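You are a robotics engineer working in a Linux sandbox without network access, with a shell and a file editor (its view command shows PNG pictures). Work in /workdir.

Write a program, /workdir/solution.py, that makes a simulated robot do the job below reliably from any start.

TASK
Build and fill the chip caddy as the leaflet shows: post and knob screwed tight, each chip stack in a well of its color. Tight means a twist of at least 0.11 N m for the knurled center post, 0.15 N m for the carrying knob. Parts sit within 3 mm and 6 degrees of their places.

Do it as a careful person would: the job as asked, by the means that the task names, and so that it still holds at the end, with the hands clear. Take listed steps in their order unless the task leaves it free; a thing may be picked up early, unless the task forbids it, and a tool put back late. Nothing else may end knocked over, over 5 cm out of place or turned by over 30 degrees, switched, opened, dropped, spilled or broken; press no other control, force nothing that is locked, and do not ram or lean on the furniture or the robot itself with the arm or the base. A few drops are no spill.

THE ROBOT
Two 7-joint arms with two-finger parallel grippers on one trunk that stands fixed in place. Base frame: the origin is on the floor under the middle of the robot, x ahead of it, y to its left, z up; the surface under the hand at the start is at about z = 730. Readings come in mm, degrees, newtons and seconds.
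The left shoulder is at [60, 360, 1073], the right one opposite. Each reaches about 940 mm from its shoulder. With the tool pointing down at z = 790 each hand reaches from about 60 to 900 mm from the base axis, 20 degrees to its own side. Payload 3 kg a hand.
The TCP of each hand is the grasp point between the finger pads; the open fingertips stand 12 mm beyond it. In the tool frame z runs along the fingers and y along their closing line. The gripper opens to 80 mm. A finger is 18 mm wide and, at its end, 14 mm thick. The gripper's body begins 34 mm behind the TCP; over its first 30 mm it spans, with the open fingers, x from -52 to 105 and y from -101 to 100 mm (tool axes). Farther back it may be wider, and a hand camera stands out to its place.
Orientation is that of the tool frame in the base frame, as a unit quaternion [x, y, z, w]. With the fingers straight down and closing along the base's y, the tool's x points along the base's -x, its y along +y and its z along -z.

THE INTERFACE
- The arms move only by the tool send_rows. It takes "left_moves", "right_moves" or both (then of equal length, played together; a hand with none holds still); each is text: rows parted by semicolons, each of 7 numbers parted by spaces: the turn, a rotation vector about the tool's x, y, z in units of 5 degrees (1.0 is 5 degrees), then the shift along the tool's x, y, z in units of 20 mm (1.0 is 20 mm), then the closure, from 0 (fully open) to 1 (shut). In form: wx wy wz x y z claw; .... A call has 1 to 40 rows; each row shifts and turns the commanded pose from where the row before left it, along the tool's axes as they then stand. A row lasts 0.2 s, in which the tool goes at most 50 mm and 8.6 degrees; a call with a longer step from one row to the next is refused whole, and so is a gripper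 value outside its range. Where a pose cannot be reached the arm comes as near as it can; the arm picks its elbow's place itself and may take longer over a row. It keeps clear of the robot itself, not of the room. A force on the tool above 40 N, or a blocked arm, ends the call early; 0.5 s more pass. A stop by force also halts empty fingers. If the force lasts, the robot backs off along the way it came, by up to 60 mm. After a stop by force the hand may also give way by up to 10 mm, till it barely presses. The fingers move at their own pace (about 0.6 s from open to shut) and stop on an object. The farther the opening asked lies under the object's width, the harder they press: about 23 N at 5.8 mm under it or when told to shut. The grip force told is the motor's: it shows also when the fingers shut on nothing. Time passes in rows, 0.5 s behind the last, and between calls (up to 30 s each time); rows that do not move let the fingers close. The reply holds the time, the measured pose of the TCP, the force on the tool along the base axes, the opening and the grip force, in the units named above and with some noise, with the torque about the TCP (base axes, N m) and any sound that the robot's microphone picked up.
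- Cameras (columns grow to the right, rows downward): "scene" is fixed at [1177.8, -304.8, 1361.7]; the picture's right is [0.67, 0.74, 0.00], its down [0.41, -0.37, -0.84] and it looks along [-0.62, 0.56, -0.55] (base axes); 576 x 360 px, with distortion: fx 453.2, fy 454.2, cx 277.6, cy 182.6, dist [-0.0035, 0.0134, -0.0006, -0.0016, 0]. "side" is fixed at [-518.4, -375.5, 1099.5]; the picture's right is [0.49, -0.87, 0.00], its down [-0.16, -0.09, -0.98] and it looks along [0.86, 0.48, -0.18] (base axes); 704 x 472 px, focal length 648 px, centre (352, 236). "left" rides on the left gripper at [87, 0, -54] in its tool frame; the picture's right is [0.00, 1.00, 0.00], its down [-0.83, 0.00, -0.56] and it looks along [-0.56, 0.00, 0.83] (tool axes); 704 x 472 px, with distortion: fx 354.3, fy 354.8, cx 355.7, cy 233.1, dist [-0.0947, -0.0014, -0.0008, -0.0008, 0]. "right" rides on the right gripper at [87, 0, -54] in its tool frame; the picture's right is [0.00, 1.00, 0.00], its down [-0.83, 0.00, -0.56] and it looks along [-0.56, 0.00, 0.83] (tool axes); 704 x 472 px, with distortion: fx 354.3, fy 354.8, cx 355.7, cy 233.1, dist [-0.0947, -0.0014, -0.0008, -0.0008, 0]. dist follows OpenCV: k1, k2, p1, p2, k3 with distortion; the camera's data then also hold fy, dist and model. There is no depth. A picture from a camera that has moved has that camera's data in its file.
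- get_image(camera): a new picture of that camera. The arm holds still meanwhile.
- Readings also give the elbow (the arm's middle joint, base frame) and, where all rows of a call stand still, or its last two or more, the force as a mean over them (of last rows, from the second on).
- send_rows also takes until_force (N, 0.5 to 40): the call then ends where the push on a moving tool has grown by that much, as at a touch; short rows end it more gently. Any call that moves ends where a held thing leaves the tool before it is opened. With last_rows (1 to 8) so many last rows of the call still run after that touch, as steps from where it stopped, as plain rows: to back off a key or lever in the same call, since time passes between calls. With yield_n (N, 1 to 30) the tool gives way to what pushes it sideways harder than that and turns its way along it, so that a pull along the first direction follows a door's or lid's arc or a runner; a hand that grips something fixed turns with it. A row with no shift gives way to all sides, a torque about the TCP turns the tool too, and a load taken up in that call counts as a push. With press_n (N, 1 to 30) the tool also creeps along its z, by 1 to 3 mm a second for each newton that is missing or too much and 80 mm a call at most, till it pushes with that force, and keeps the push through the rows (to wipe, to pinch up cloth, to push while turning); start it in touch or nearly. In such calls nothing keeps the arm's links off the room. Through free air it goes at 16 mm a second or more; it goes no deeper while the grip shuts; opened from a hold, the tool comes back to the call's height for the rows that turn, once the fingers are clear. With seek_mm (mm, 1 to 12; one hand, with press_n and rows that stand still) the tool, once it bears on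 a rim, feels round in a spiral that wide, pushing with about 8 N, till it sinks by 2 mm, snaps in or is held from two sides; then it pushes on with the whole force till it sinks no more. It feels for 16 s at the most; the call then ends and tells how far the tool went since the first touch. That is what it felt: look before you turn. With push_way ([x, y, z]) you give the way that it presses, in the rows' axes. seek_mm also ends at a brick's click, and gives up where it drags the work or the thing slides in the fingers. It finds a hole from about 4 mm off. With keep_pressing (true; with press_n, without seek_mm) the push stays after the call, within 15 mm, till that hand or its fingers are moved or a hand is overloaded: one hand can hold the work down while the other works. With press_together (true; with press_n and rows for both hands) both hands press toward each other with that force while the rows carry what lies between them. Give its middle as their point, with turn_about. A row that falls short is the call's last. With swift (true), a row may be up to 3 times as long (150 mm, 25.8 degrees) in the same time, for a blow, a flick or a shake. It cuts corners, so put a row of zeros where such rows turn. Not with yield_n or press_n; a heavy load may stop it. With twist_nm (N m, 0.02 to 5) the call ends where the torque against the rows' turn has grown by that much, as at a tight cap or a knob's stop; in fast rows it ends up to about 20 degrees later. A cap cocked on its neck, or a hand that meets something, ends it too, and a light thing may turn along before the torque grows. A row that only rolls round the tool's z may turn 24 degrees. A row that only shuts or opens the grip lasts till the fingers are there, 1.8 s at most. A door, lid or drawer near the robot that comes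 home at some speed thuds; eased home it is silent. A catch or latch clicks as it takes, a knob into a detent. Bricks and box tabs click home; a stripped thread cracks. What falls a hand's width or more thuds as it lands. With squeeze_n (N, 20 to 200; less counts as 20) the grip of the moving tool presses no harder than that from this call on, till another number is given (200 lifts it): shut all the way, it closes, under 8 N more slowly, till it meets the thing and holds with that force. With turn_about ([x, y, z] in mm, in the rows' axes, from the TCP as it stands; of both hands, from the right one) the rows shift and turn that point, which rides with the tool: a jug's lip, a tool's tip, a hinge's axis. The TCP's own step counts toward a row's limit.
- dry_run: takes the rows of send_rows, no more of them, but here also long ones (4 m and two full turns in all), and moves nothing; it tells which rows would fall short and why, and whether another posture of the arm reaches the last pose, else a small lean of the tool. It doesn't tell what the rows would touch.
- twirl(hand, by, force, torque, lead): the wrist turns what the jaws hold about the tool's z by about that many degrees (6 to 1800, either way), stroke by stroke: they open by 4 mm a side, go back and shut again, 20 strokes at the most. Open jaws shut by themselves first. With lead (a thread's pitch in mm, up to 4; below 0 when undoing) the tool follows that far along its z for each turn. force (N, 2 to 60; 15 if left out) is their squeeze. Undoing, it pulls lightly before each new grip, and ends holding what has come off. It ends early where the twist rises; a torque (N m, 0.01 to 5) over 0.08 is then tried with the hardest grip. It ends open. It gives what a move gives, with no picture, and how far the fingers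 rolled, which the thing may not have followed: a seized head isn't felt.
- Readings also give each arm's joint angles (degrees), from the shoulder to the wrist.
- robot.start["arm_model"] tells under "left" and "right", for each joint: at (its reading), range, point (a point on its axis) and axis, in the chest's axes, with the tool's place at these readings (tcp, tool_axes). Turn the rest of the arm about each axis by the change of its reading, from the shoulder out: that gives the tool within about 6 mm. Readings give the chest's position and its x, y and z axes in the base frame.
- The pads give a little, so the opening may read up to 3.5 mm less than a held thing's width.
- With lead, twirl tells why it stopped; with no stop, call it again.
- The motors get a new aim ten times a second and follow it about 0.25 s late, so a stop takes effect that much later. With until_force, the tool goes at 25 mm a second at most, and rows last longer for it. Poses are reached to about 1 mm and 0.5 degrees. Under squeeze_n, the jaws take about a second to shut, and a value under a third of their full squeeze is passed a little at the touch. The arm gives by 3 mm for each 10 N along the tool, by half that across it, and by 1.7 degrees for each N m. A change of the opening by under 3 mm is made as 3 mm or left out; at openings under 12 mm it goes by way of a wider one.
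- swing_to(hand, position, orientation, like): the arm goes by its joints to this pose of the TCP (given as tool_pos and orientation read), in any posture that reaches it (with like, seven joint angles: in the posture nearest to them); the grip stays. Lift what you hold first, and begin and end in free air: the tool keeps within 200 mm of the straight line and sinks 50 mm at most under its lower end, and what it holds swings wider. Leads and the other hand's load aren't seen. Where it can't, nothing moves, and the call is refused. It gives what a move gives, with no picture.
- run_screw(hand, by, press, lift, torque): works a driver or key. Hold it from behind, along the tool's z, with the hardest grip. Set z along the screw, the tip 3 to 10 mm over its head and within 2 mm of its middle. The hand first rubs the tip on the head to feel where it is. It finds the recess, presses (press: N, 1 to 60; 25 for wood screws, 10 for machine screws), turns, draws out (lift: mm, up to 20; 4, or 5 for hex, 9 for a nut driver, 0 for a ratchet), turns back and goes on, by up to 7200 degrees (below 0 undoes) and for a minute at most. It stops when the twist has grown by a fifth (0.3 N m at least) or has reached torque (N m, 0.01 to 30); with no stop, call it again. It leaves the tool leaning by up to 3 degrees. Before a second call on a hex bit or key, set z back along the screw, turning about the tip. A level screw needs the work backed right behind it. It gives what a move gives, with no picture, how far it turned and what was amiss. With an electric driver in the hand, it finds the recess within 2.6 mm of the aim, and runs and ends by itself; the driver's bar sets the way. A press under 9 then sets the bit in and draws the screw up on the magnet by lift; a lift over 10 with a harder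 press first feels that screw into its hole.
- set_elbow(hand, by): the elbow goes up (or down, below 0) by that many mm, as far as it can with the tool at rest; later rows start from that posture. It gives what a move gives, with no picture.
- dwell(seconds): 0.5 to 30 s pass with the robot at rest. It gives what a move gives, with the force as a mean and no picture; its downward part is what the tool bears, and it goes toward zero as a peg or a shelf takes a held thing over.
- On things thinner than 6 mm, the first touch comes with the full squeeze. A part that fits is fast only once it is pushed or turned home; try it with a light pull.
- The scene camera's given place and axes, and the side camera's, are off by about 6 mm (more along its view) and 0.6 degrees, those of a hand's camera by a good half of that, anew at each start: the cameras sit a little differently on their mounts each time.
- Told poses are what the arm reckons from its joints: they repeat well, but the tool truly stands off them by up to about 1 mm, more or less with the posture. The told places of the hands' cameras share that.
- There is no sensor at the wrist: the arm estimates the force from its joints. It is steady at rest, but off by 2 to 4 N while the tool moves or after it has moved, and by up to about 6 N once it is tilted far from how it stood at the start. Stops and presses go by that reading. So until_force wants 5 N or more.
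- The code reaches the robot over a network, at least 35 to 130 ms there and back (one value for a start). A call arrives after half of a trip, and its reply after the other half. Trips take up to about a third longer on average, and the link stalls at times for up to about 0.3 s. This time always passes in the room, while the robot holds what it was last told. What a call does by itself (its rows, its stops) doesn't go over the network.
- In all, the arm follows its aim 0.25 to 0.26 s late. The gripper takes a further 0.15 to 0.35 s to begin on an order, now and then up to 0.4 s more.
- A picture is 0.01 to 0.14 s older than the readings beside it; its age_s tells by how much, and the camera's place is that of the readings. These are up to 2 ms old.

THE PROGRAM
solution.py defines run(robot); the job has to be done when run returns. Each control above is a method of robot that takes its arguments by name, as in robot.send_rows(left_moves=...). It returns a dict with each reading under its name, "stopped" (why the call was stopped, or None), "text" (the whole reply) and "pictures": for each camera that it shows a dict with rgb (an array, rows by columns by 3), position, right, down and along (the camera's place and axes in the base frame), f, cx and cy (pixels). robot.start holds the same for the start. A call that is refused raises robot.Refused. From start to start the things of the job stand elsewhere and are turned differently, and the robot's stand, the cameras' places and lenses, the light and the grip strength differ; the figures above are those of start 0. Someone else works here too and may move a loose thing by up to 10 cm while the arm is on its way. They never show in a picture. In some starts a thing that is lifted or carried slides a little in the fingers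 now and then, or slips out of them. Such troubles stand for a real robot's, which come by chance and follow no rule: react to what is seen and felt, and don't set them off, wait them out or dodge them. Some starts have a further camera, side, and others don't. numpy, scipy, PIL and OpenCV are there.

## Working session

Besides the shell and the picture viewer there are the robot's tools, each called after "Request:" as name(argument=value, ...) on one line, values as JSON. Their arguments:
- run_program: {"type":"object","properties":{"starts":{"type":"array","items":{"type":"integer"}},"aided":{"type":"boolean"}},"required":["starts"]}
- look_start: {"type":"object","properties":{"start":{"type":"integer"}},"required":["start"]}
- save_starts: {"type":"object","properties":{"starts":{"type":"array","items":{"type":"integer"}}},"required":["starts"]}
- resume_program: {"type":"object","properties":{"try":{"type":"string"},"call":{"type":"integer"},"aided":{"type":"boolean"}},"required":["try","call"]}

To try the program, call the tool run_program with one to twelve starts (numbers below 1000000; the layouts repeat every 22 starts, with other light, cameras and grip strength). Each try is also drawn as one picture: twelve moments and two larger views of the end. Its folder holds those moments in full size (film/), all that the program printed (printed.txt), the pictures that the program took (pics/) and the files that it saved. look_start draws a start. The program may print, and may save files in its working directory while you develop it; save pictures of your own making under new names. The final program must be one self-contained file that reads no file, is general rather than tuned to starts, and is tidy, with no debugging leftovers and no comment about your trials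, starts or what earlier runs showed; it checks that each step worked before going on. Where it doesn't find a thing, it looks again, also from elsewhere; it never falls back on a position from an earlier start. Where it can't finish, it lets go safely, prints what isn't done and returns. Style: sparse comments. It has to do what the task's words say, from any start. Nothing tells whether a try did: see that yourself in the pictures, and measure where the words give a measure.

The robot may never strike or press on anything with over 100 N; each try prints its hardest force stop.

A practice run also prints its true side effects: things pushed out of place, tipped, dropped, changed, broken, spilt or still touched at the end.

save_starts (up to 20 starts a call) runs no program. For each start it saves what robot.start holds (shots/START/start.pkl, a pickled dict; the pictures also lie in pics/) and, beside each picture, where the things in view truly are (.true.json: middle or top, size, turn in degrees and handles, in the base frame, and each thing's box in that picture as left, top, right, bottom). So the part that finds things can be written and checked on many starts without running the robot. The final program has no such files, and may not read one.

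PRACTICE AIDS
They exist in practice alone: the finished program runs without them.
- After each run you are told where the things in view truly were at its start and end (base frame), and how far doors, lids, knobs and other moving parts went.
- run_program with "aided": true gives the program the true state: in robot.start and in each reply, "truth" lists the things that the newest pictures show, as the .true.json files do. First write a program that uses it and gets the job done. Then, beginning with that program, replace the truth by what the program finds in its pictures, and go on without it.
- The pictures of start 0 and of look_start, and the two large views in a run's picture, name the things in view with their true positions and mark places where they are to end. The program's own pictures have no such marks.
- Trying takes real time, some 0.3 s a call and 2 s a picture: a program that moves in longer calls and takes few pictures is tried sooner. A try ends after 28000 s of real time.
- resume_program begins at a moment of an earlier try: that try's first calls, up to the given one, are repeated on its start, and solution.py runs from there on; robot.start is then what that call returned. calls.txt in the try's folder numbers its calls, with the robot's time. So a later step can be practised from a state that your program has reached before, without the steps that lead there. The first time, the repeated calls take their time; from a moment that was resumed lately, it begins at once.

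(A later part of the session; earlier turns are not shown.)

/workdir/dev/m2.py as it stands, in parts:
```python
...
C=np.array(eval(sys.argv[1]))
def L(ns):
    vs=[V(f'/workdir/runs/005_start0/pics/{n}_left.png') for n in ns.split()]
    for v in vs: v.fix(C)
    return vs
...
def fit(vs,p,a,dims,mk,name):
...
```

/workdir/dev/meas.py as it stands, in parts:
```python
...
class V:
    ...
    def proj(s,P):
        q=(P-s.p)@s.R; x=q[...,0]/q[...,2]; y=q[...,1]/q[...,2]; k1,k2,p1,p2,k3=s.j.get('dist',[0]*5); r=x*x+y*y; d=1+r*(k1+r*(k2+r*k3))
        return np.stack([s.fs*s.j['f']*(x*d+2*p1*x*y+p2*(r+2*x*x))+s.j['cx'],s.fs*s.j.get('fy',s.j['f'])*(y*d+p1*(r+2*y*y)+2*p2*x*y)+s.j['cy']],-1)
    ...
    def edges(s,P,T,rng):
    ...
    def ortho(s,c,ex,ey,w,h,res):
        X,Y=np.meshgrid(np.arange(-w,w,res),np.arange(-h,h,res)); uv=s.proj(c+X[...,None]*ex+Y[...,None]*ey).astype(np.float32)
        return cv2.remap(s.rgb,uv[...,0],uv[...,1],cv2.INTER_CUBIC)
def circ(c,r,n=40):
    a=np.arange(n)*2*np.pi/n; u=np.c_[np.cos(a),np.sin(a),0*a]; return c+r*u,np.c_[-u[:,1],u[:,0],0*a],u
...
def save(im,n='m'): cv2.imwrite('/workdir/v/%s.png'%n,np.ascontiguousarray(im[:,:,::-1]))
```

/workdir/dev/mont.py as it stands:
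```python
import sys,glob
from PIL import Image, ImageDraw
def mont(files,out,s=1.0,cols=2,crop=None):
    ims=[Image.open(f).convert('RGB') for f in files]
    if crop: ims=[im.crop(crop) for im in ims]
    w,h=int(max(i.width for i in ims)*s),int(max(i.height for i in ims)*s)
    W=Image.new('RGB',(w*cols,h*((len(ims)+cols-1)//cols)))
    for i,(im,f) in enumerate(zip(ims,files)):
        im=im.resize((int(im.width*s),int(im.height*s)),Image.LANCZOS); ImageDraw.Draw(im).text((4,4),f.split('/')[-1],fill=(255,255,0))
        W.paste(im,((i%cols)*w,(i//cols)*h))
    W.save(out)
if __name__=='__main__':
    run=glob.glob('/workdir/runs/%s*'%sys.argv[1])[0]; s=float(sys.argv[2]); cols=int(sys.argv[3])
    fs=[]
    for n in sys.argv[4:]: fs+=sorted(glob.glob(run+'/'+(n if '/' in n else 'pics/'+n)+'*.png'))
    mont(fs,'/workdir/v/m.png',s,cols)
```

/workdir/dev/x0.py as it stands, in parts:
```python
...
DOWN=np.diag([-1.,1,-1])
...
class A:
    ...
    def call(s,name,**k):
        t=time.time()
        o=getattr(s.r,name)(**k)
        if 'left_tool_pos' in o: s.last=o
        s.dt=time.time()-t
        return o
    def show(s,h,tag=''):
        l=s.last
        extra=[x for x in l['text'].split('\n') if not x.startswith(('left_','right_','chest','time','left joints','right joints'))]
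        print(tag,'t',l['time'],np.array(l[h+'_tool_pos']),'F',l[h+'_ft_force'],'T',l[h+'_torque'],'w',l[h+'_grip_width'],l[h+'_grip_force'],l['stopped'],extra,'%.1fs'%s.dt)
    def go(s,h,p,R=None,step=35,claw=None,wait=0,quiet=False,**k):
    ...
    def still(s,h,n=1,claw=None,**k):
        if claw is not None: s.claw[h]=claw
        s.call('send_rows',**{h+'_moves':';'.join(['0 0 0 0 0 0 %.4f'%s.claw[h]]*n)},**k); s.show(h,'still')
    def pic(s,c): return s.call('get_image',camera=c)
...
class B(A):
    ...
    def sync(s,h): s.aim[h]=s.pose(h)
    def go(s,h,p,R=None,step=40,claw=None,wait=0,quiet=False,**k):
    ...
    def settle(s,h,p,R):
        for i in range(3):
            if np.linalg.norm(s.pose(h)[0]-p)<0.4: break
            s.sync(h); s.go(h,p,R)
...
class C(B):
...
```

View /workdir/v/m.png

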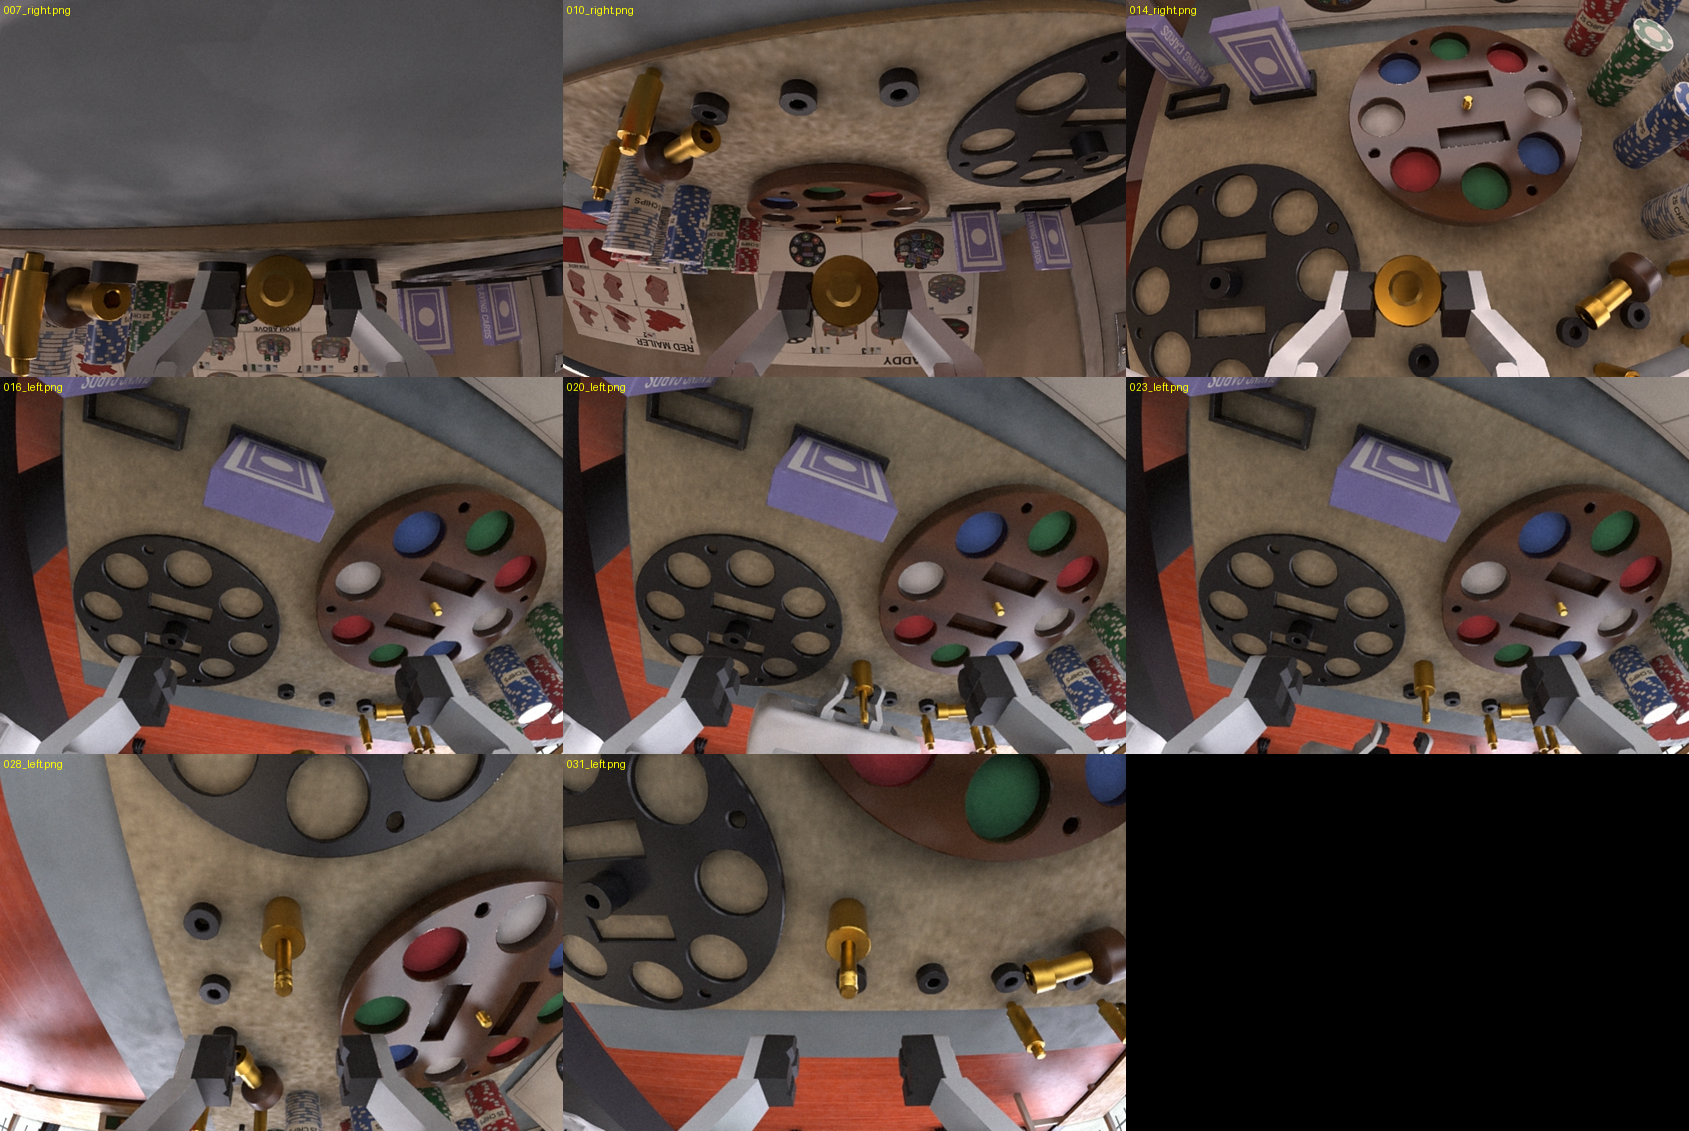

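```bash
cd /workdir/dev; sed -n '1,/^vs=L(.026 028/p' m2.py | head -n -1 | sed 's#^C=np.array.*#C=np.array([-0.92,-1.66,5.1,0.11,0.33,-0.09])#; s#^def L(ns):#def L(ns,run="005_start0"):#; s#runs/005_start0/pics#runs/{run}/pics#' > m2lib.py
python3 -c "
from m2lib import *
save(fit(L('028 031 023','007_start0'),[515,104,739],[0,0,1],[11.7,35,3.7,70],lambda d:[(0,d[1],d[0]),(d[1],d[3],d[2])],'post'))
vs=L('014 016 019 021 023')
names='cx cy cz yaw R wr wR hr hR sx sy0 sy1 th'.split()
x0=np.array([370,126,745,0,107,21,78,4.3,95,31,20,40,6.])
def model(x,v):
    d=dict(zip(names,x)); c=x[:3]; out=[]; Rz=Rot.from_euler('z',d['yaw'],degrees=True).as_matrix()
    def hole(w,r,n,sg=1):
        P,T,u=circ(w,r,n); far=((v.p-P)*u).sum(1)*sg<0; P=P.copy(); P[far,2]-=d['th']; out.append((P,T,np.ones(n,bool)))
    hole(c,d['R'],120,-1)
    for k in range(8): hole(c+Rz@np.array([np.cos(k*np.pi/4),np.sin(k*np.pi/4),0])*d['wR'],d['wr'],40)
    for s in (-1,1):
        for y,sg in ((d['sy0'],-1),(d['sy1'],1)):
            t=np.linspace(-25,25,12); P=c+np.c_[t,0*t+s*y,0*t]@Rz.T; P[(v.p-P)@Rz[:,1]*s*sg<0,2]-=d['th']; out.append((P,np.tile(Rz[:,0],(12,1)),np.ones(12,bool)))
        for xx in (-d['sx'],d['sx']):
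            t=np.linspace(24,36,5); P=c+np.c_[0*t+xx,s*t,0*t]@Rz.T; P[(v.p-P)@Rz[:,0]*np.sign(xx)<0,2]-=d['th']; out.append((P,np.tile(Rz[:,1],(5,1)),np.ones(5,bool)))
    return [np.concatenate(z) for z in zip(*out)]
x=x0.copy()
for it,rng in enumerate([6,4,3,3,2]):
    obs=[]
    for v in vs:
        P,T,m=model(x,v); e,n,ok=v.edges(P,T,rng); obs.append((e,n,ok&m))
    s=least_squares(lambda x:np.concatenate([((v.proj(model(x,v)[0])-e)*n).sum(1)[ok] for v,(e,n,ok) in zip(vs,obs)]+[(x-x0)*.01]),x,loss='soft_l1',f_scale=0.5,max_nfev=8); x=s.x
print(np.median(np.abs(s.fun)),{n:round(float(a),2) for n,a in zip(names,x)})
save(np.hstack([v.ortho(x[:3]*1,np.array([0,1,0.]),np.array([1,0,0.]),110,110,0.25) for v in (vs[0],vs[4])]))
"
```

```text
post 0.41 [514.65 103.54 738.97] [0. 0. 1.] [11.67 34.    3.88 68.44]
0.2938009504538562 {'cx': 369.61, 'cy': 126.34, 'cz': 743.94, 'yaw': 0.03, 'R': 107.58, 'wr': 20.71, 'wR': 77.75, 'hr': 4.3, 'hR': 95.0, 'sx': 30.48, 'sy0': 18.58, 'sy1': 39.4, 'th': 3.75}
```

View /workdir/v/m.png

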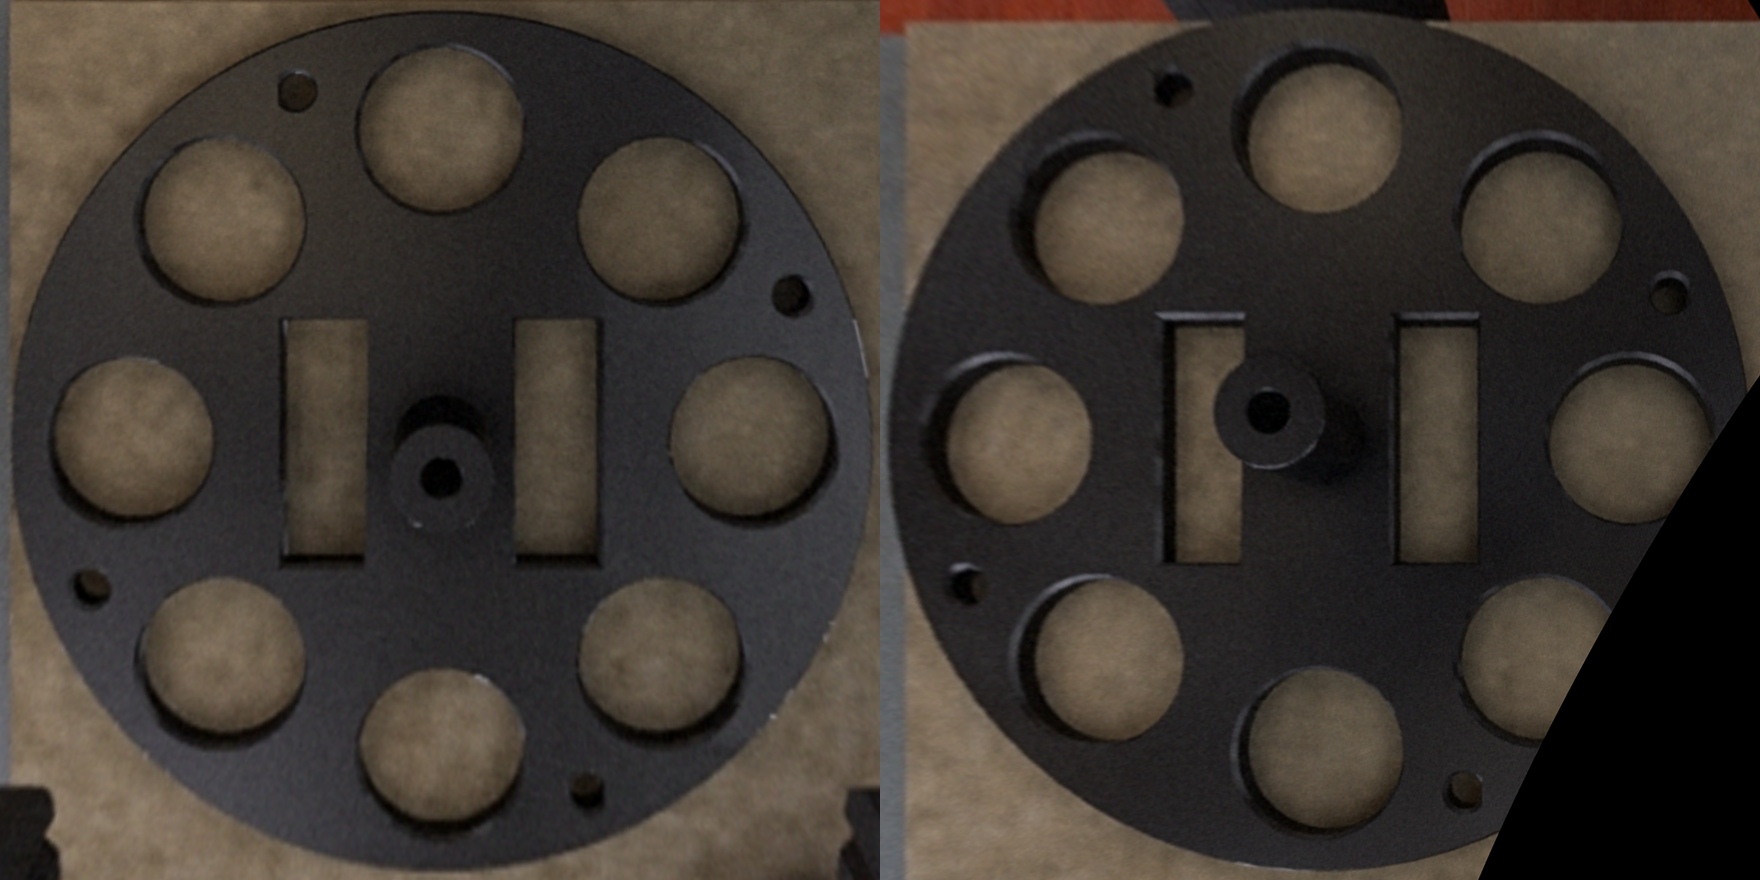

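```bash
cd /workdir; tail -3 runs/007_start0/calls.txt; cat > solution.py <<'E'
import sys; sys.path.insert(0,'/workdir/dev')
from x0 import *
def run(robot):
    a=C(robot); h='left'
    Bc=np.array([587.9,253.8,759.2])
    def pick(p,R,claw,up=90):
        a.go(h,p+Z*up,R,claw=claw,quiet=True); a.go(h,p+Z*15,R,quiet=True); a.go(h,p,R,step=5,until_force=8); a.still(h,1,claw=1); a.go(h,p+Z*up,R,quiet=True)
    pick(np.array([514.65,103.54,739+38]),DOWN,0.55)
    t=Bc+Z*38
    a.go(h,t+Z*60,DOWN,quiet=True); a.go(h,t+Z*17,DOWN); a.settle(h,t+Z*17,DOWN); a.pic(h)
    a.go(h,t,DOWN,step=2,until_force=6); a.pic(h)
    a.still(h,2,press_n=8,seek_mm=3); a.pic(h)
    o=a.call('twirl',hand=h,by=1800,force=15,torque=0.2,lead=1.25); a.show(h,'twirl'); print({k:v for k,v in o.items() if not k.startswith(('left','right','chest','text'))}); a.pic(h)
    o=a.call('twirl',hand=h,by=1800,force=15,torque=0.2,lead=1.25); a.show(h,'twirl'); a.pic(h)
    a.sync(h); a.go(h,t+Z*80,DOWN,claw=0.5); a.pic(h)
E
```

```text
23 31.8 s get_image
24 34.8 s send_rows
25 34.8 s get_image
```

Request:
resume_program(try="007_start0", call=25)

```text
start 0: the program ran to its end; ended at 139 s after 18 calls; force stops 0; side effects: none; picture: runs/008_start0/film.png
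truly, at the start (base frame, mm): caddy base middle [588.0, 255.0, 755.0], turned 0.0 degrees; brass pillar middle [779.0, 6.0, 755.0], turned 14.0 degrees; brass pillar middle [650.0, 22.0, 764.0], turned 3.0 degrees; brass pillar middle [740.0, 20.0, 764.0], turned -178.0 degrees; brass pillar middle [743.0, 82.0, 764.0], turned 49.0 degrees; guide plate middle [370.0, 127.0, 751.0], turned 0.0 degrees; white chip stack middle [852.0, 267.0, 780.0], turned -54.0 degrees; red chip stack middle [751.0, 343.0, 780.0], turned 47.0 degrees; green chip stack middle [855.0, 96.0, 780.0], turned 84.0 degrees; blue chip stack middle [751.0, 199.0, 780.0], turned 141.0 degrees; white chip stack middle [751.0, 127.0, 780.0], turned -172.0 degrees; red chip stack middle [824.0, 199.0, 780.0], turned -125.0 degrees; green chip stack middle [751.0, 271.0, 780.0], turned -78.0 degrees; blue chip stack middle [857.0, 367.0, 780.0], turned -3.0 degrees; purple card deck middle [295.0, 358.0, 783.0], turned 157.0 degrees; purple card deck middle [411.0, 320.0, 783.0], turned 0.0 degrees
truly, at the end (base frame, mm): caddy base middle [580.0, 261.0, 755.0], turned -18.0 degrees; brass pillar middle [779.0, 6.0, 755.0], turned 14.0 degrees; brass pillar middle [650.0, 22.0, 764.0], turned 3.0 degrees; brass pillar middle [740.0, 20.0, 764.0], turned -178.0 degrees; brass pillar middle [743.0, 82.0, 764.0], turned 49.0 degrees; guide plate middle [370.0, 127.0, 751.0], turned 0.0 degrees; white chip stack middle [852.0, 267.0, 780.0], turned -54.0 degrees; red chip stack middle [751.0, 343.0, 780.0], turned 47.0 degrees; green chip stack middle [855.0, 96.0, 780.0], turned 84.0 degrees; blue chip stack middle [751.0, 199.0, 780.0], turned 141.0 degrees; white chip stack middle [751.0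, 127.0, 780.0], turned -172.0 degrees; red chip stack middle [824.0, 199.0, 780.0], turned -125.0 degrees; green chip stack middle [751.0, 271.0, 780.0], turned -78.0 degrees; blue chip stack middle [857.0, 367.0, 780.0], turned -3.0 degrees; purple card deck middle [295.0, 358.0, 783.0], turned 157.0 degrees; purple card deck middle [411.0, 320.0, 783.0], turned 0.0 degrees
go l err [ 0.35  0.16 -0.6 ] [ 0.   0.1 -0.2] t 40.1 [515.  103.7 776.4] F [-1.3, -0.7, -1.5] T [-0.02, -0.07, 0.05] w 36.0 0.0 None [] 1.4s
still t 41.3 [515.  103.8 776.3] F [-2.3, -0.4, -1.9] T [0.03, -0.18, 0.09] w 23.2 23.0 None [] 2.7s
go l err [-0.2  0.1  0.1] [ 0.   0.  -0.2] t 45.0 [587.7 253.9 814.3] F [-1.4, 0.6, -1.1] T [-0.02, -0.1, -0.02] w 23.2 23.3 None [] 1.3s
go l err [0.1 0.6 5.1] [ 0.   0.1 -0.1] t 47.2 [588.  254.4 802.3] F [-0.8, -0.2, -2.1] T [0.16, -0.11, -0.04] w 23.2 22.8 stopped in row 8 (left hand): the force on the tool changed by as much as was asked; the commanded pose now lies on the row's line, as far along as the tool got ["stopped in row 8 (left hand): the force on the tool changed by as much as was asked; the commanded pose now lies on the row's line, as far along as the tool got"] 3.4s
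still t 53.5 [585.9 255.3 801.1] F [0.2, -1.6, -2.6] T [-0.05, -0.19, 0.04] w 22.8 22.9 stopped in row 2 (left hand): it sank and bears again, or is held from two sides; the commanded pose is now the measured one ['the left tool went since the first touch: [-1.9, 1.0, -1.0]', 'stopped in row 2 (left hand): it sank and bears again, or is held from two sides; the commanded pose is now the measured one'] 15.4s
twirl t 122.9 [580.6 261.2 798.6] F [-0.9, 1.3, -3.0] T [-0.12, -0.23, -0.03] w 36.0 0.0 the twist at the wrist rose to the torque asked for ['fingers rolled: 1066.0', 'strokes: 8', 'stopped: the twist at the wrist rose to the torque asked for'] 111.2s
{'stopped': 'the twist at the wrist rose to the torque asked for', 'time': 122.9, 'fingers rolled': 1066.0, 'strokes': 8, 'pictures': {}}
twirl t 134.7 [580.5 261.4 798.3] F [-1.5, 1.6, 0.3] T [-0.17, -0.07, -0.02] w 36.0 0.1 the twist at the wrist rose to the torque asked for ['fingers rolled: 2.0', 'strokes: 2', 'stopped: the twist at the wrist rose to the torque asked for'] 16.8s
go l err [-0.4 -0.2 -0.1] [0.1 0.  0.2] t 138.7 [587.5 253.6 877.1] F [-1.8, -0.3, -1.5] T [-0.07, -0.14, -0.01] w 40.0 0.0 None [] 3.0s
```

```bash
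cd /workdir; cat runs/008_start0/calls.txt | tail -19 | tr '\n' ';'; python3 dev/mont.py 008 0.8 3 $(ls runs/008_start0/pics | grep png | tail -6 | cut -c1-3)
```

```text
25 34.8 s get_image;26 37.8 s send_rows;27 38.8 s send_rows;28 40.1 s send_rows;29 41.3 s send_rows;30 42.5 s send_rows;31 44.1 s send_rows;32 45.0 s send_rows;33 45.1 s get_image;34 47.2 s send_rows;35 47.3 s get_image;36 53.5 s send_rows;37 53.6 s get_image;38 122.9 s twirl;39 122.9 s get_image;40 134.7 s twirl;41 134.8 s get_image;42 138.7 s send_rows;43 138.8 s get_image;
```

View /workdir/v/m.png

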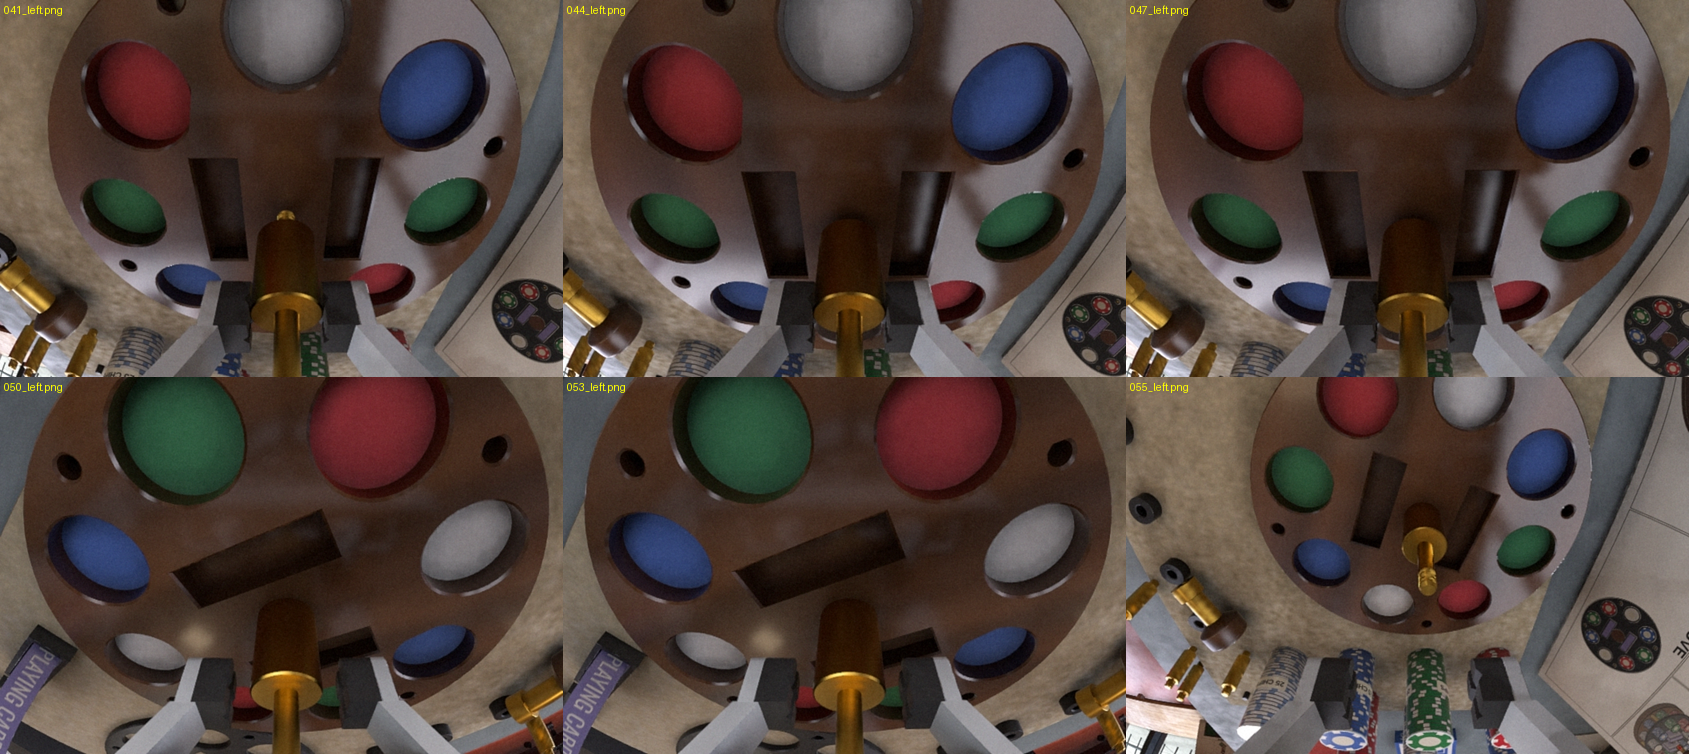

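```bash
cd /workdir; cat > solution.py <<'E'
import sys; sys.path.insert(0,'/workdir/dev')
from x0 import *
def run(robot):
    a=C(robot); h='left'
    def roll(deg,step,claw,**k):
        n=int(np.ceil(abs(deg)/step)); a.claw[h]=claw
        a.call('send_rows',left_moves=';'.join(['0 0 %f 0 0 0 %f'%(deg/n/5,claw)]*n),**k); a.show(h,'roll %d q%s'%(deg,np.round(a.last['left_joint angles'])))
    for i in range(8):
        q7=a.last['left_joint angles'][6]
        roll(q7+170,15,1,press_n=10,twist_nm=0.1)
        if a.last['stopped']: break
        a.still(h,1,claw=0.58)
        q7=a.last['left_joint angles'][6]
        roll(q7-80,24,0.58)
        a.still(h,1,claw=1)
    a.still(h,3); a.pic(h)
    for t in [0.1,0.2,0.3]:
        roll(-3,3,1); a.still(h,2)
        roll(30,1.5,1,press_n=12,twist_nm=t); a.still(h,2); a.pic(h)
    a.still(h,1,claw=0.58); a.still(h,2)
    a.sync(h); a.go(h,a.aim[h][0]+Z*80); a.pic(h)
E
```

```text
(no output)
```

Request:
resume_program(try="008_start0", call=35)

```text
start 0: the program ran to its end; ended at 77 s after 22 calls; force stops 0; side effects: none; picture: runs/009_start0/film.png
truly, at the start (base frame, mm): caddy base middle [588.0, 255.0, 755.0], turned 0.0 degrees; brass pillar middle [779.0, 6.0, 755.0], turned 14.0 degrees; brass pillar middle [650.0, 22.0, 764.0], turned 3.0 degrees; brass pillar middle [740.0, 20.0, 764.0], turned -178.0 degrees; brass pillar middle [743.0, 82.0, 764.0], turned 49.0 degrees; guide plate middle [370.0, 127.0, 751.0], turned 0.0 degrees; white chip stack middle [852.0, 267.0, 780.0], turned -54.0 degrees; red chip stack middle [751.0, 343.0, 780.0], turned 47.0 degrees; green chip stack middle [855.0, 96.0, 780.0], turned 84.0 degrees; blue chip stack middle [751.0, 199.0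, 780.0], turned 141.0 degrees; white chip stack middle [751.0, 127.0, 780.0], turned -172.0 degrees; red chip stack middle [824.0, 199.0, 780.0], turned -125.0 degrees; green chip stack middle [751.0, 271.0, 780.0], turned -78.0 degrees; blue chip stack middle [857.0, 367.0, 780.0], turned -3.0 degrees; purple card deck middle [295.0, 358.0, 783.0], turned 157.0 degrees; purple card deck middle [411.0, 320.0, 783.0], turned 0.0 degrees
truly, at the end (base frame, mm): caddy base middle [588.0, 255.0, 755.0], turned 0.0 degrees; brass pillar middle [779.0, 6.0, 755.0], turned 14.0 degrees; brass pillar middle [650.0, 22.0, 764.0], turned 3.0 degrees; brass pillar middle [740.0, 20.0, 764.0], turned -178.0 degrees; brass pillar middle [743.0, 82.0, 764.0], turned 49.0 degrees; guide plate middle [370.0, 127.0, 751.0], turned 0.0 degrees; white chip stack middle [852.0, 267.0, 780.0], turned -54.0 degrees; red chip stack middle [751.0, 343.0, 780.0], turned 47.0 degrees; green chip stack middle [855.0, 96.0, 780.0], turned 84.0 degrees; blue chip stack middle [751.0, 199.0, 780.0], turned 141.0 degrees; white chip stack middle [751.0, 127.0, 780.0], turned -172.0 degrees; red chip stack middle [824.0, 199.0, 780.0], turned -125.0 degrees; green chip stack middle [751.0, 271.0, 780.0], turned -78.0 degrees; blue chip stack middle [857.0, 367.0, 780.0], turned -3.0 degrees; purple card deck middle [295.0, 358.0, 783.0], turned 157.0 degrees; purple card deck middle [411.0, 320.0, 783.0], turned 0.0 degrees
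roll 178 q[ 11.  26.   0. 129.  -0.  25. -12.] t 48.5 [588.  254.2 802.2] F [-0.3, 2.3, -1.2] T [-0.12, 0.09, 0.02] w 23.2 22.9 stopped in row 3 (left hand): the torque grew by the amount asked; the commanded pose is now the measured one ['stopped in row 3 (left hand): the torque grew by the amount asked; the commanded pose is now the measured one'] 2.3s
still t 49.7 [588.  254.2 802.2] F [-0.2, 1.3, -1.3] T [-0.12, 0.08, 0.01] w 23.2 22.7 None [] 2.0s
roll -3 q[ 12.  26.  -0. 129.   0.  25.  -9.] t 50.5 [588.  254.2 802.3] F [-0.4, 2.0, -0.8] T [-0.14, 0.03, 0.06] w 23.2 23.1 None [] 1.6s
still t 51.5 [588.  254.2 802.3] F [-0.3, 1.6, -0.6] T [-0.15, 0.03, 0.06] w 23.2 22.9 None [] 1.4s
roll 30 q[  5.  26.   6. 129.  -6.  25. -35.] t 57.3 [588.1 253.9 802. ] F [-6.1, 2.1, 11.2] T [-0.05, 0.09, 0.04] w 23.2 23.1 None [] 10.6s
still t 58.3 [588.1 253.9 802. ] F [-6.1, 2.1, 11.2] T [-0.05, 0.08, 0.05] w 23.2 23.4 None [] 2.3s
roll -3 q[  6.  26.   5. 129.  -6.  25. -32.] t 59.1 [588.3 253.8 801.8] F [-4.7, 1.3, 10.2] T [0.08, -0.03, 0.11] w 23.0 23.3 None [] 1.4s
still t 60.1 [588.3 253.8 801.8] F [-4.6, 1.2, 10.2] T [0.07, -0.02, 0.13] w 22.8 22.9 None [] 1.8s
roll 30 q[ -1.  27.  11. 129. -12.  26. -58.] t 64.7 [588.1 253.6 801.5] F [-7.1, 0.9, 11.6] T [-0.11, -0.04, 0.12] w 22.8 23.3 None [] 9.0s
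still t 65.6 [588.2 253.6 801.5] F [-7.1, 0.9, 11.5] T [-0.13, -0.03, 0.12] w 22.8 22.6 None [] 2.5s
roll -3 q[ -0.  27.  11. 129. -11.  26. -56.] t 66.5 [588.2 253.6 801.5] F [-7.6, 0.7, 11.3] T [-0.18, -0.12, 0.17] w 22.8 23.0 None [] 1.8s
still t 67.5 [588.3 253.6 801.5] F [-7.4, 0.4, 11.4] T [-0.17, -0.11, 0.17] w 22.8 22.9 None [] 1.8s
roll 30 q[ -7.  27.  17. 128. -17.  26. -81.] t 72.0 [588.  253.5 801.4] F [-8.5, 1.1, 10.3] T [-0.18, -0.27, 0.04] w 22.8 22.6 None [] 10.6s
still t 73.0 [588.  253.6 801.4] F [-8.3, 1.2, 10.3] T [-0.18, -0.28, 0.03] w 22.8 23.3 None [] 2.5s
still t 75.1 [588.  253.6 801.4] F [-1.8, 2.0, -2.1] T [-0.17, -0.35, 0.02] w 33.8 0.1 None [] 2.9s
still t 76.1 [588.  253.6 801.4] F [-1.7, 2.0, -2.0] T [-0.17, -0.33, 0.02] w 33.8 0.0 None [] 0.7s
go l err [ 0.3  0.3 -5.1] [0. 0. 0.] t 77.3 [588.3 253.9 876.3] F [-0.8, 0.3, -2.2] T [0.0, -0.17, -0.07] w 33.8 0.0 None [] 0.9s
```

```bash
cd /workdir; python3 - <<'E'
s=open('solution.py').read()
s=s.replace('twist_nm=0.1)','twist_nm=0.25)').replace("for t in [0.1,0.2,0.3]:\n        roll(-3,3,1); a.still(h,2)\n        roll(30,1.5,1,press_n=12,twist_nm=t); a.still(h,2); a.pic(h)","for t in [0.25,0.4,0.9]:\n        a.still(h,1,claw=0.58); a.still(h,1,claw=1)\n        roll(20,1.5,1,press_n=14,twist_nm=t); a.still(h,2); a.pic(h)")
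open('solution.py','w').write(s)
s=open('dev/x0.py').read()
s=s.replace("'left joints','right joints'))]","'left joints','right joints','stopped'))]").replace("l['stopped'],extra","(l['stopped'] or '')[:70],extra")
open('dev/x0.py','w').write(s)
E
```

```text
(no output)
```

Request:
resume_program(try="008_start0", call=35)

```text
start 0: the program ran to its end; ended at 115 s after 38 calls; force stops 0; side effects: none; picture: runs/010_start0/film.png
truly, at the start (base frame, mm): caddy base middle [588.0, 255.0, 755.0], turned 0.0 degrees; brass pillar middle [779.0, 6.0, 755.0], turned 14.0 degrees; brass pillar middle [650.0, 22.0, 764.0], turned 3.0 degrees; brass pillar middle [740.0, 20.0, 764.0], turned -178.0 degrees; brass pillar middle [743.0, 82.0, 764.0], turned 49.0 degrees; guide plate middle [370.0, 127.0, 751.0], turned 0.0 degrees; white chip stack middle [852.0, 267.0, 780.0], turned -54.0 degrees; red chip stack middle [751.0, 343.0, 780.0], turned 47.0 degrees; green chip stack middle [855.0, 96.0, 780.0], turned 84.0 degrees; blue chip stack middle [751.0, 199.0, 780.0], turned 141.0 degrees; white chip stack middle [751.0, 127.0, 780.0], turned -172.0 degrees; red chip stack middle [824.0, 199.0, 780.0], turned -125.0 degrees; green chip stack middle [751.0, 271.0, 780.0], turned -78.0 degrees; blue chip stack middle [857.0, 367.0, 780.0], turned -3.0 degrees; purple card deck middle [295.0, 358.0, 783.0], turned 157.0 degrees; purple card deck middle [411.0, 320.0, 783.0], turned 0.0 degrees
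truly, at the end (base frame, mm): caddy base middle [589.0, 255.0, 755.0], turned 0.0 degrees; brass pillar middle [779.0, 6.0, 755.0], turned 14.0 degrees; brass pillar middle [650.0, 22.0, 764.0], turned 3.0 degrees; brass pillar middle [740.0, 20.0, 764.0], turned -178.0 degrees; brass pillar middle [743.0, 82.0, 764.0], turned 49.0 degrees; guide plate middle [370.0, 127.0, 751.0], turned 0.0 degrees; white chip stack middle [853.0, 266.0, 780.0], turned -54.0 degrees; red chip stack middle [752.0, 343.0, 780.0], turned 47.0 degrees; green chip stack middle [855.0, 95.0, 780.0], turned 84.0 degrees; blue chip stack middle [752.0, 199.0, 780.0], turned 141.0 degrees; white chip stack middle [751.0, 127.0, 780.0], turned -172.0 degrees; red chip stack middle [825.0, 198.0, 780.0], turned -125.0 degrees; green chip stack middle [752.0, 271.0, 780.0], turned -78.0 degrees; blue chip stack middle [858.0, 366.0, 780.0], turned -3.0 degrees; purple card deck middle [296.0, 358.0, 783.0], turned 157.0 degrees; purple card deck middle [412.0, 320.0, 783.0], turned 0.0 degrees
1  [] 4.8s
still t 75.3 [588.8 254.9 800.4] F [-5.3, 2.4, 9.6] T [0.15, -0.35, 0.07] w 23.4 23.4  [] 2.3s
roll 219 q[ -25.   32.   34.  127.  -35.   30. -139.] t 78.9 [587.  253.8 799.8] F [-5.3, 0.8, 8.2] T [0.0, 0.0, -0.17] w 23.4 22.8  [] 9.3s
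still t 80.5 [586.9 253.7 799.9] F [0.2, 1.0, -2.4] T [0.03, -0.06, -0.15] w 33.4 0.0  [] 3.5s
roll -219 q[ 20.  26.  -8. 129.   9.  24.  50.] t 83.1 [588.9 254.3 800.7] F [-3.2, 2.9, 9.3] T [-0.01, -0.14, -0.02] w 33.4 0.1  [] 5.2s
still t 84.2 [588.6 254.7 800.4] F [-3.7, 1.6, 10.1] T [0.13, -0.03, -0.11] w 23.2 23.0  [] 2.1s
roll 219 q[-12.  28.  21. 128. -22.  27. -78.] t 88.0 [588.  253.6 800. ] F [-1.2, 0.5, -1.9] T [-0.07, -0.17, 0.19] w 23.2 23.1 stopped in row 11 (left hand): the torque grew by the amount asked; th [] 10.2s
still t 89.2 [588.  253.6 800. ] F [-1.4, 0.3, -1.1] T [-0.06, -0.19, 0.18] w 23.2 22.4  [] 2.9s
still t 90.3 [588.  253.6 800.1] F [-1.3, 0.4, -1.2] T [-0.05, -0.18, 0.16] w 33.2 0.0  [] 1.7s
still t 91.5 [588.  253.7 800.1] F [-1.4, 0.5, -1.2] T [-0.06, -0.18, 0.14] w 23.2 23.0  [] 2.1s
roll 20 q[-16.  29.  25. 128. -26.  28. -95.] t 94.8 [587.9 253.6 800. ] F [-5.9, 3.2, 14.1] T [-0.1, -0.07, 0.07] w 23.2 23.4  [] 7.7s
still t 95.8 [587.9 253.6 800. ] F [-6.0, 3.2, 14.4] T [-0.1, -0.08, 0.06] w 23.2 23.1  [] 2.4s
still t 97.7 [587.8 253.6 800. ] F [-1.3, 1.5, -0.3] T [-0.08, -0.18, 0.04] w 33.2 0.0  [] 3.6s
still t 98.8 [587.8 253.6 800. ] F [-1.6, 1.6, -0.6] T [-0.09, -0.19, 0.02] w 23.2 22.9  [] 1.8s
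roll 20 q[ -20.   30.   28.  127.  -30.   29. -112.] t 102.6 [587.8 253.6 799.9] F [-7.8, 1.7, 17.2] T [-0.01, 0.09, 0.06] w 23.2 22.9  [] 8.9s
still t 103.6 [587.8 253.6 799.9] F [-7.6, 1.7, 17.2] T [0.0, 0.08, 0.06] w 23.2 22.9  [] 2.9s
still t 105.0 [587.7 253.7 799.9] F [-1.3, -0.2, 0.3] T [0.02, -0.07, 0.04] w 33.2 0.1  [] 2.9s
still t 106.2 [587.7 253.7 799.9] F [-1.2, -0.3, 0.2] T [0.01, -0.08, 0.05] w 23.2 23.0  [] 2.1s
roll 20 q[ -23.   32.   32.  127.  -34.   30. -129.] t 109.6 [587.7 253.8 799.8] F [-6.3, 2.6, 13.7] T [-0.22, 0.1, -0.08] w 23.2 23.2  [] 9.2s
still t 110.6 [587.8 253.8 799.8] F [-6.1, 2.3, 13.9] T [-0.21, 0.09, -0.09] w 23.2 23.1  [] 3.1s
still t 112.5 [587.7 253.9 799.9] F [-0.7, 1.3, -0.6] T [-0.21, -0.01, -0.11] w 33.2 0.1  [] 3.5s
still t 113.4 [587.7 253.8 799.9] F [-0.7, 1.3, -0.8] T [-0.21, 0.0, -0.11] w 33.2 0.1  [] 1.7s
go l err [ 0.4  0.1 -6.2] [0.1 0.5 0.1] t 114.6 [588.1 253.9 873.7] F [-0.3, 0.8, -2.3] T [0.11, -0.01, -0.06] w 33.2 0.0  [] 1.4s
```

```bash
cd /workdir; head -14 runs/010_start0/printed.txt | cut -c1-170; cd dev; python3 -c "
from m2lib import *
import glob
for run in ['010_start0','008_start0','009_start0']:
    f=sorted(glob.glob('/workdir/runs/'+run+'/pics/*left.png'))[-1]
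    v=V(f); v.fix(C); p=np.array([588,253.8,759.2]) if run!='008_start0' else np.array([580.5,260.5,759.2])
    ex=np.array([0,0,1.]); ey=np.cross(ex,v.p-p); ey/=np.linalg.norm(ey); im=v.ortho(p+ex*35,ex,ey,50,22,0.1)
    for hh in (0,35,70):
        cv2.line(im,(int((hh+15)*10),0),(int((hh+15)*10),440),(0,255,255),1)
    out=im if run=='010_start0' else np.vstack([out,im])
save(out)
"
```

```text
roll 178 q[ -22.   31.   30.  128.  -32.   29. -145.] t 51.6 [587.5 254.1 801.5] F [-5.3, 0.6, 8.5] T [-0.04, -0.11, 0.03] w 23.2 23.5  [] 8.9s
still t 53.6 [587.5 254.  801.5] F [-1.1, 0.5, 0.8] T [-0.02, -0.15, 0.01] w 34.0 0.0  [] 2.7s
roll -224 q[ 24.  27. -11. 129.  13.  25.  49.] t 56.2 [589.4 254.3 800.5] F [-0.4, 0.8, 4.0] T [-0.04, -0.27, 0.01] w 34.0 0.1  [] 4.2s
still t 57.4 [588.5 255.1 800.8] F [-2.2, 1.2, 5.6] T [0.18, -0.24, 0.02] w 22.8 22.9  [] 2.0s
roll 219 q[ -22.   31.   31.  127.  -33.   30. -139.] t 60.9 [586.8 253.7 800. ] F [-7.1, 2.4, 7.2] T [-0.1, -0.15, 0.12] w 22.8 23.1  [] 11.3s
still t 62.3 [586.6 253.7 800. ] F [-1.1, 1.1, -1.5] T [-0.01, -0.13, 0.07] w 33.8 0.0  [] 3.5s
roll -218 q[ 22.  27. -10. 129.  11.  25.  50.] t 64.9 [588.9 254.9 800.7] F [-4.2, 3.1, 5.7] T [-0.03, -0.33, 0.05] w 33.8 0.1  [] 4.6s
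still t 66.2 [588.7 255.1 800.7] F [-4.0, 3.4, 5.7] T [-0.03, -0.19, 0.06] w 23.6 23.1  [] 2.3s
roll 219 q[ -24.   32.   33.  127.  -34.   30. -139.] t 69.8 [586.8 253.8 799.8] F [-8.1, 0.9, 10.2] T [0.23, 0.05, -0.08] w 23.6 22.9  [] 9.3s
still t 71.4 [586.8 253.7 799.9] F [0.8, -0.2, -0.9] T [0.22, -0.03, -0.06] w 33.6 0.0  [] 2.2s
roll -218 q[ 21.  26.  -9. 129.   9.  25.  50.] t 74.0 [588.9 254.7 800.4] F [-3.6, 2.2, 8.6] T [-0.16, -0.35, 0.05] w 33.6 0.1  [] 4.8s
still t 75.3 [588.8 254.9 800.4] F [-5.3, 2.4, 9.6] T [0.15, -0.35, 0.07] w 23.4 23.4  [] 2.3s
roll 219 q[ -25.   32.   34.  127.  -35.   30. -139.] t 78.9 [587.  253.8 799.8] F [-5.3, 0.8, 8.2] T [0.0, 0.0, -0.17] w 23.4 22.8  [] 9.3s
still t 80.5 [586.9 253.7 799.9] F [0.2, 1.0, -2.4] T [0.03, -0.06, -0.15] w 33.4 0.0  [] 3.5s
```

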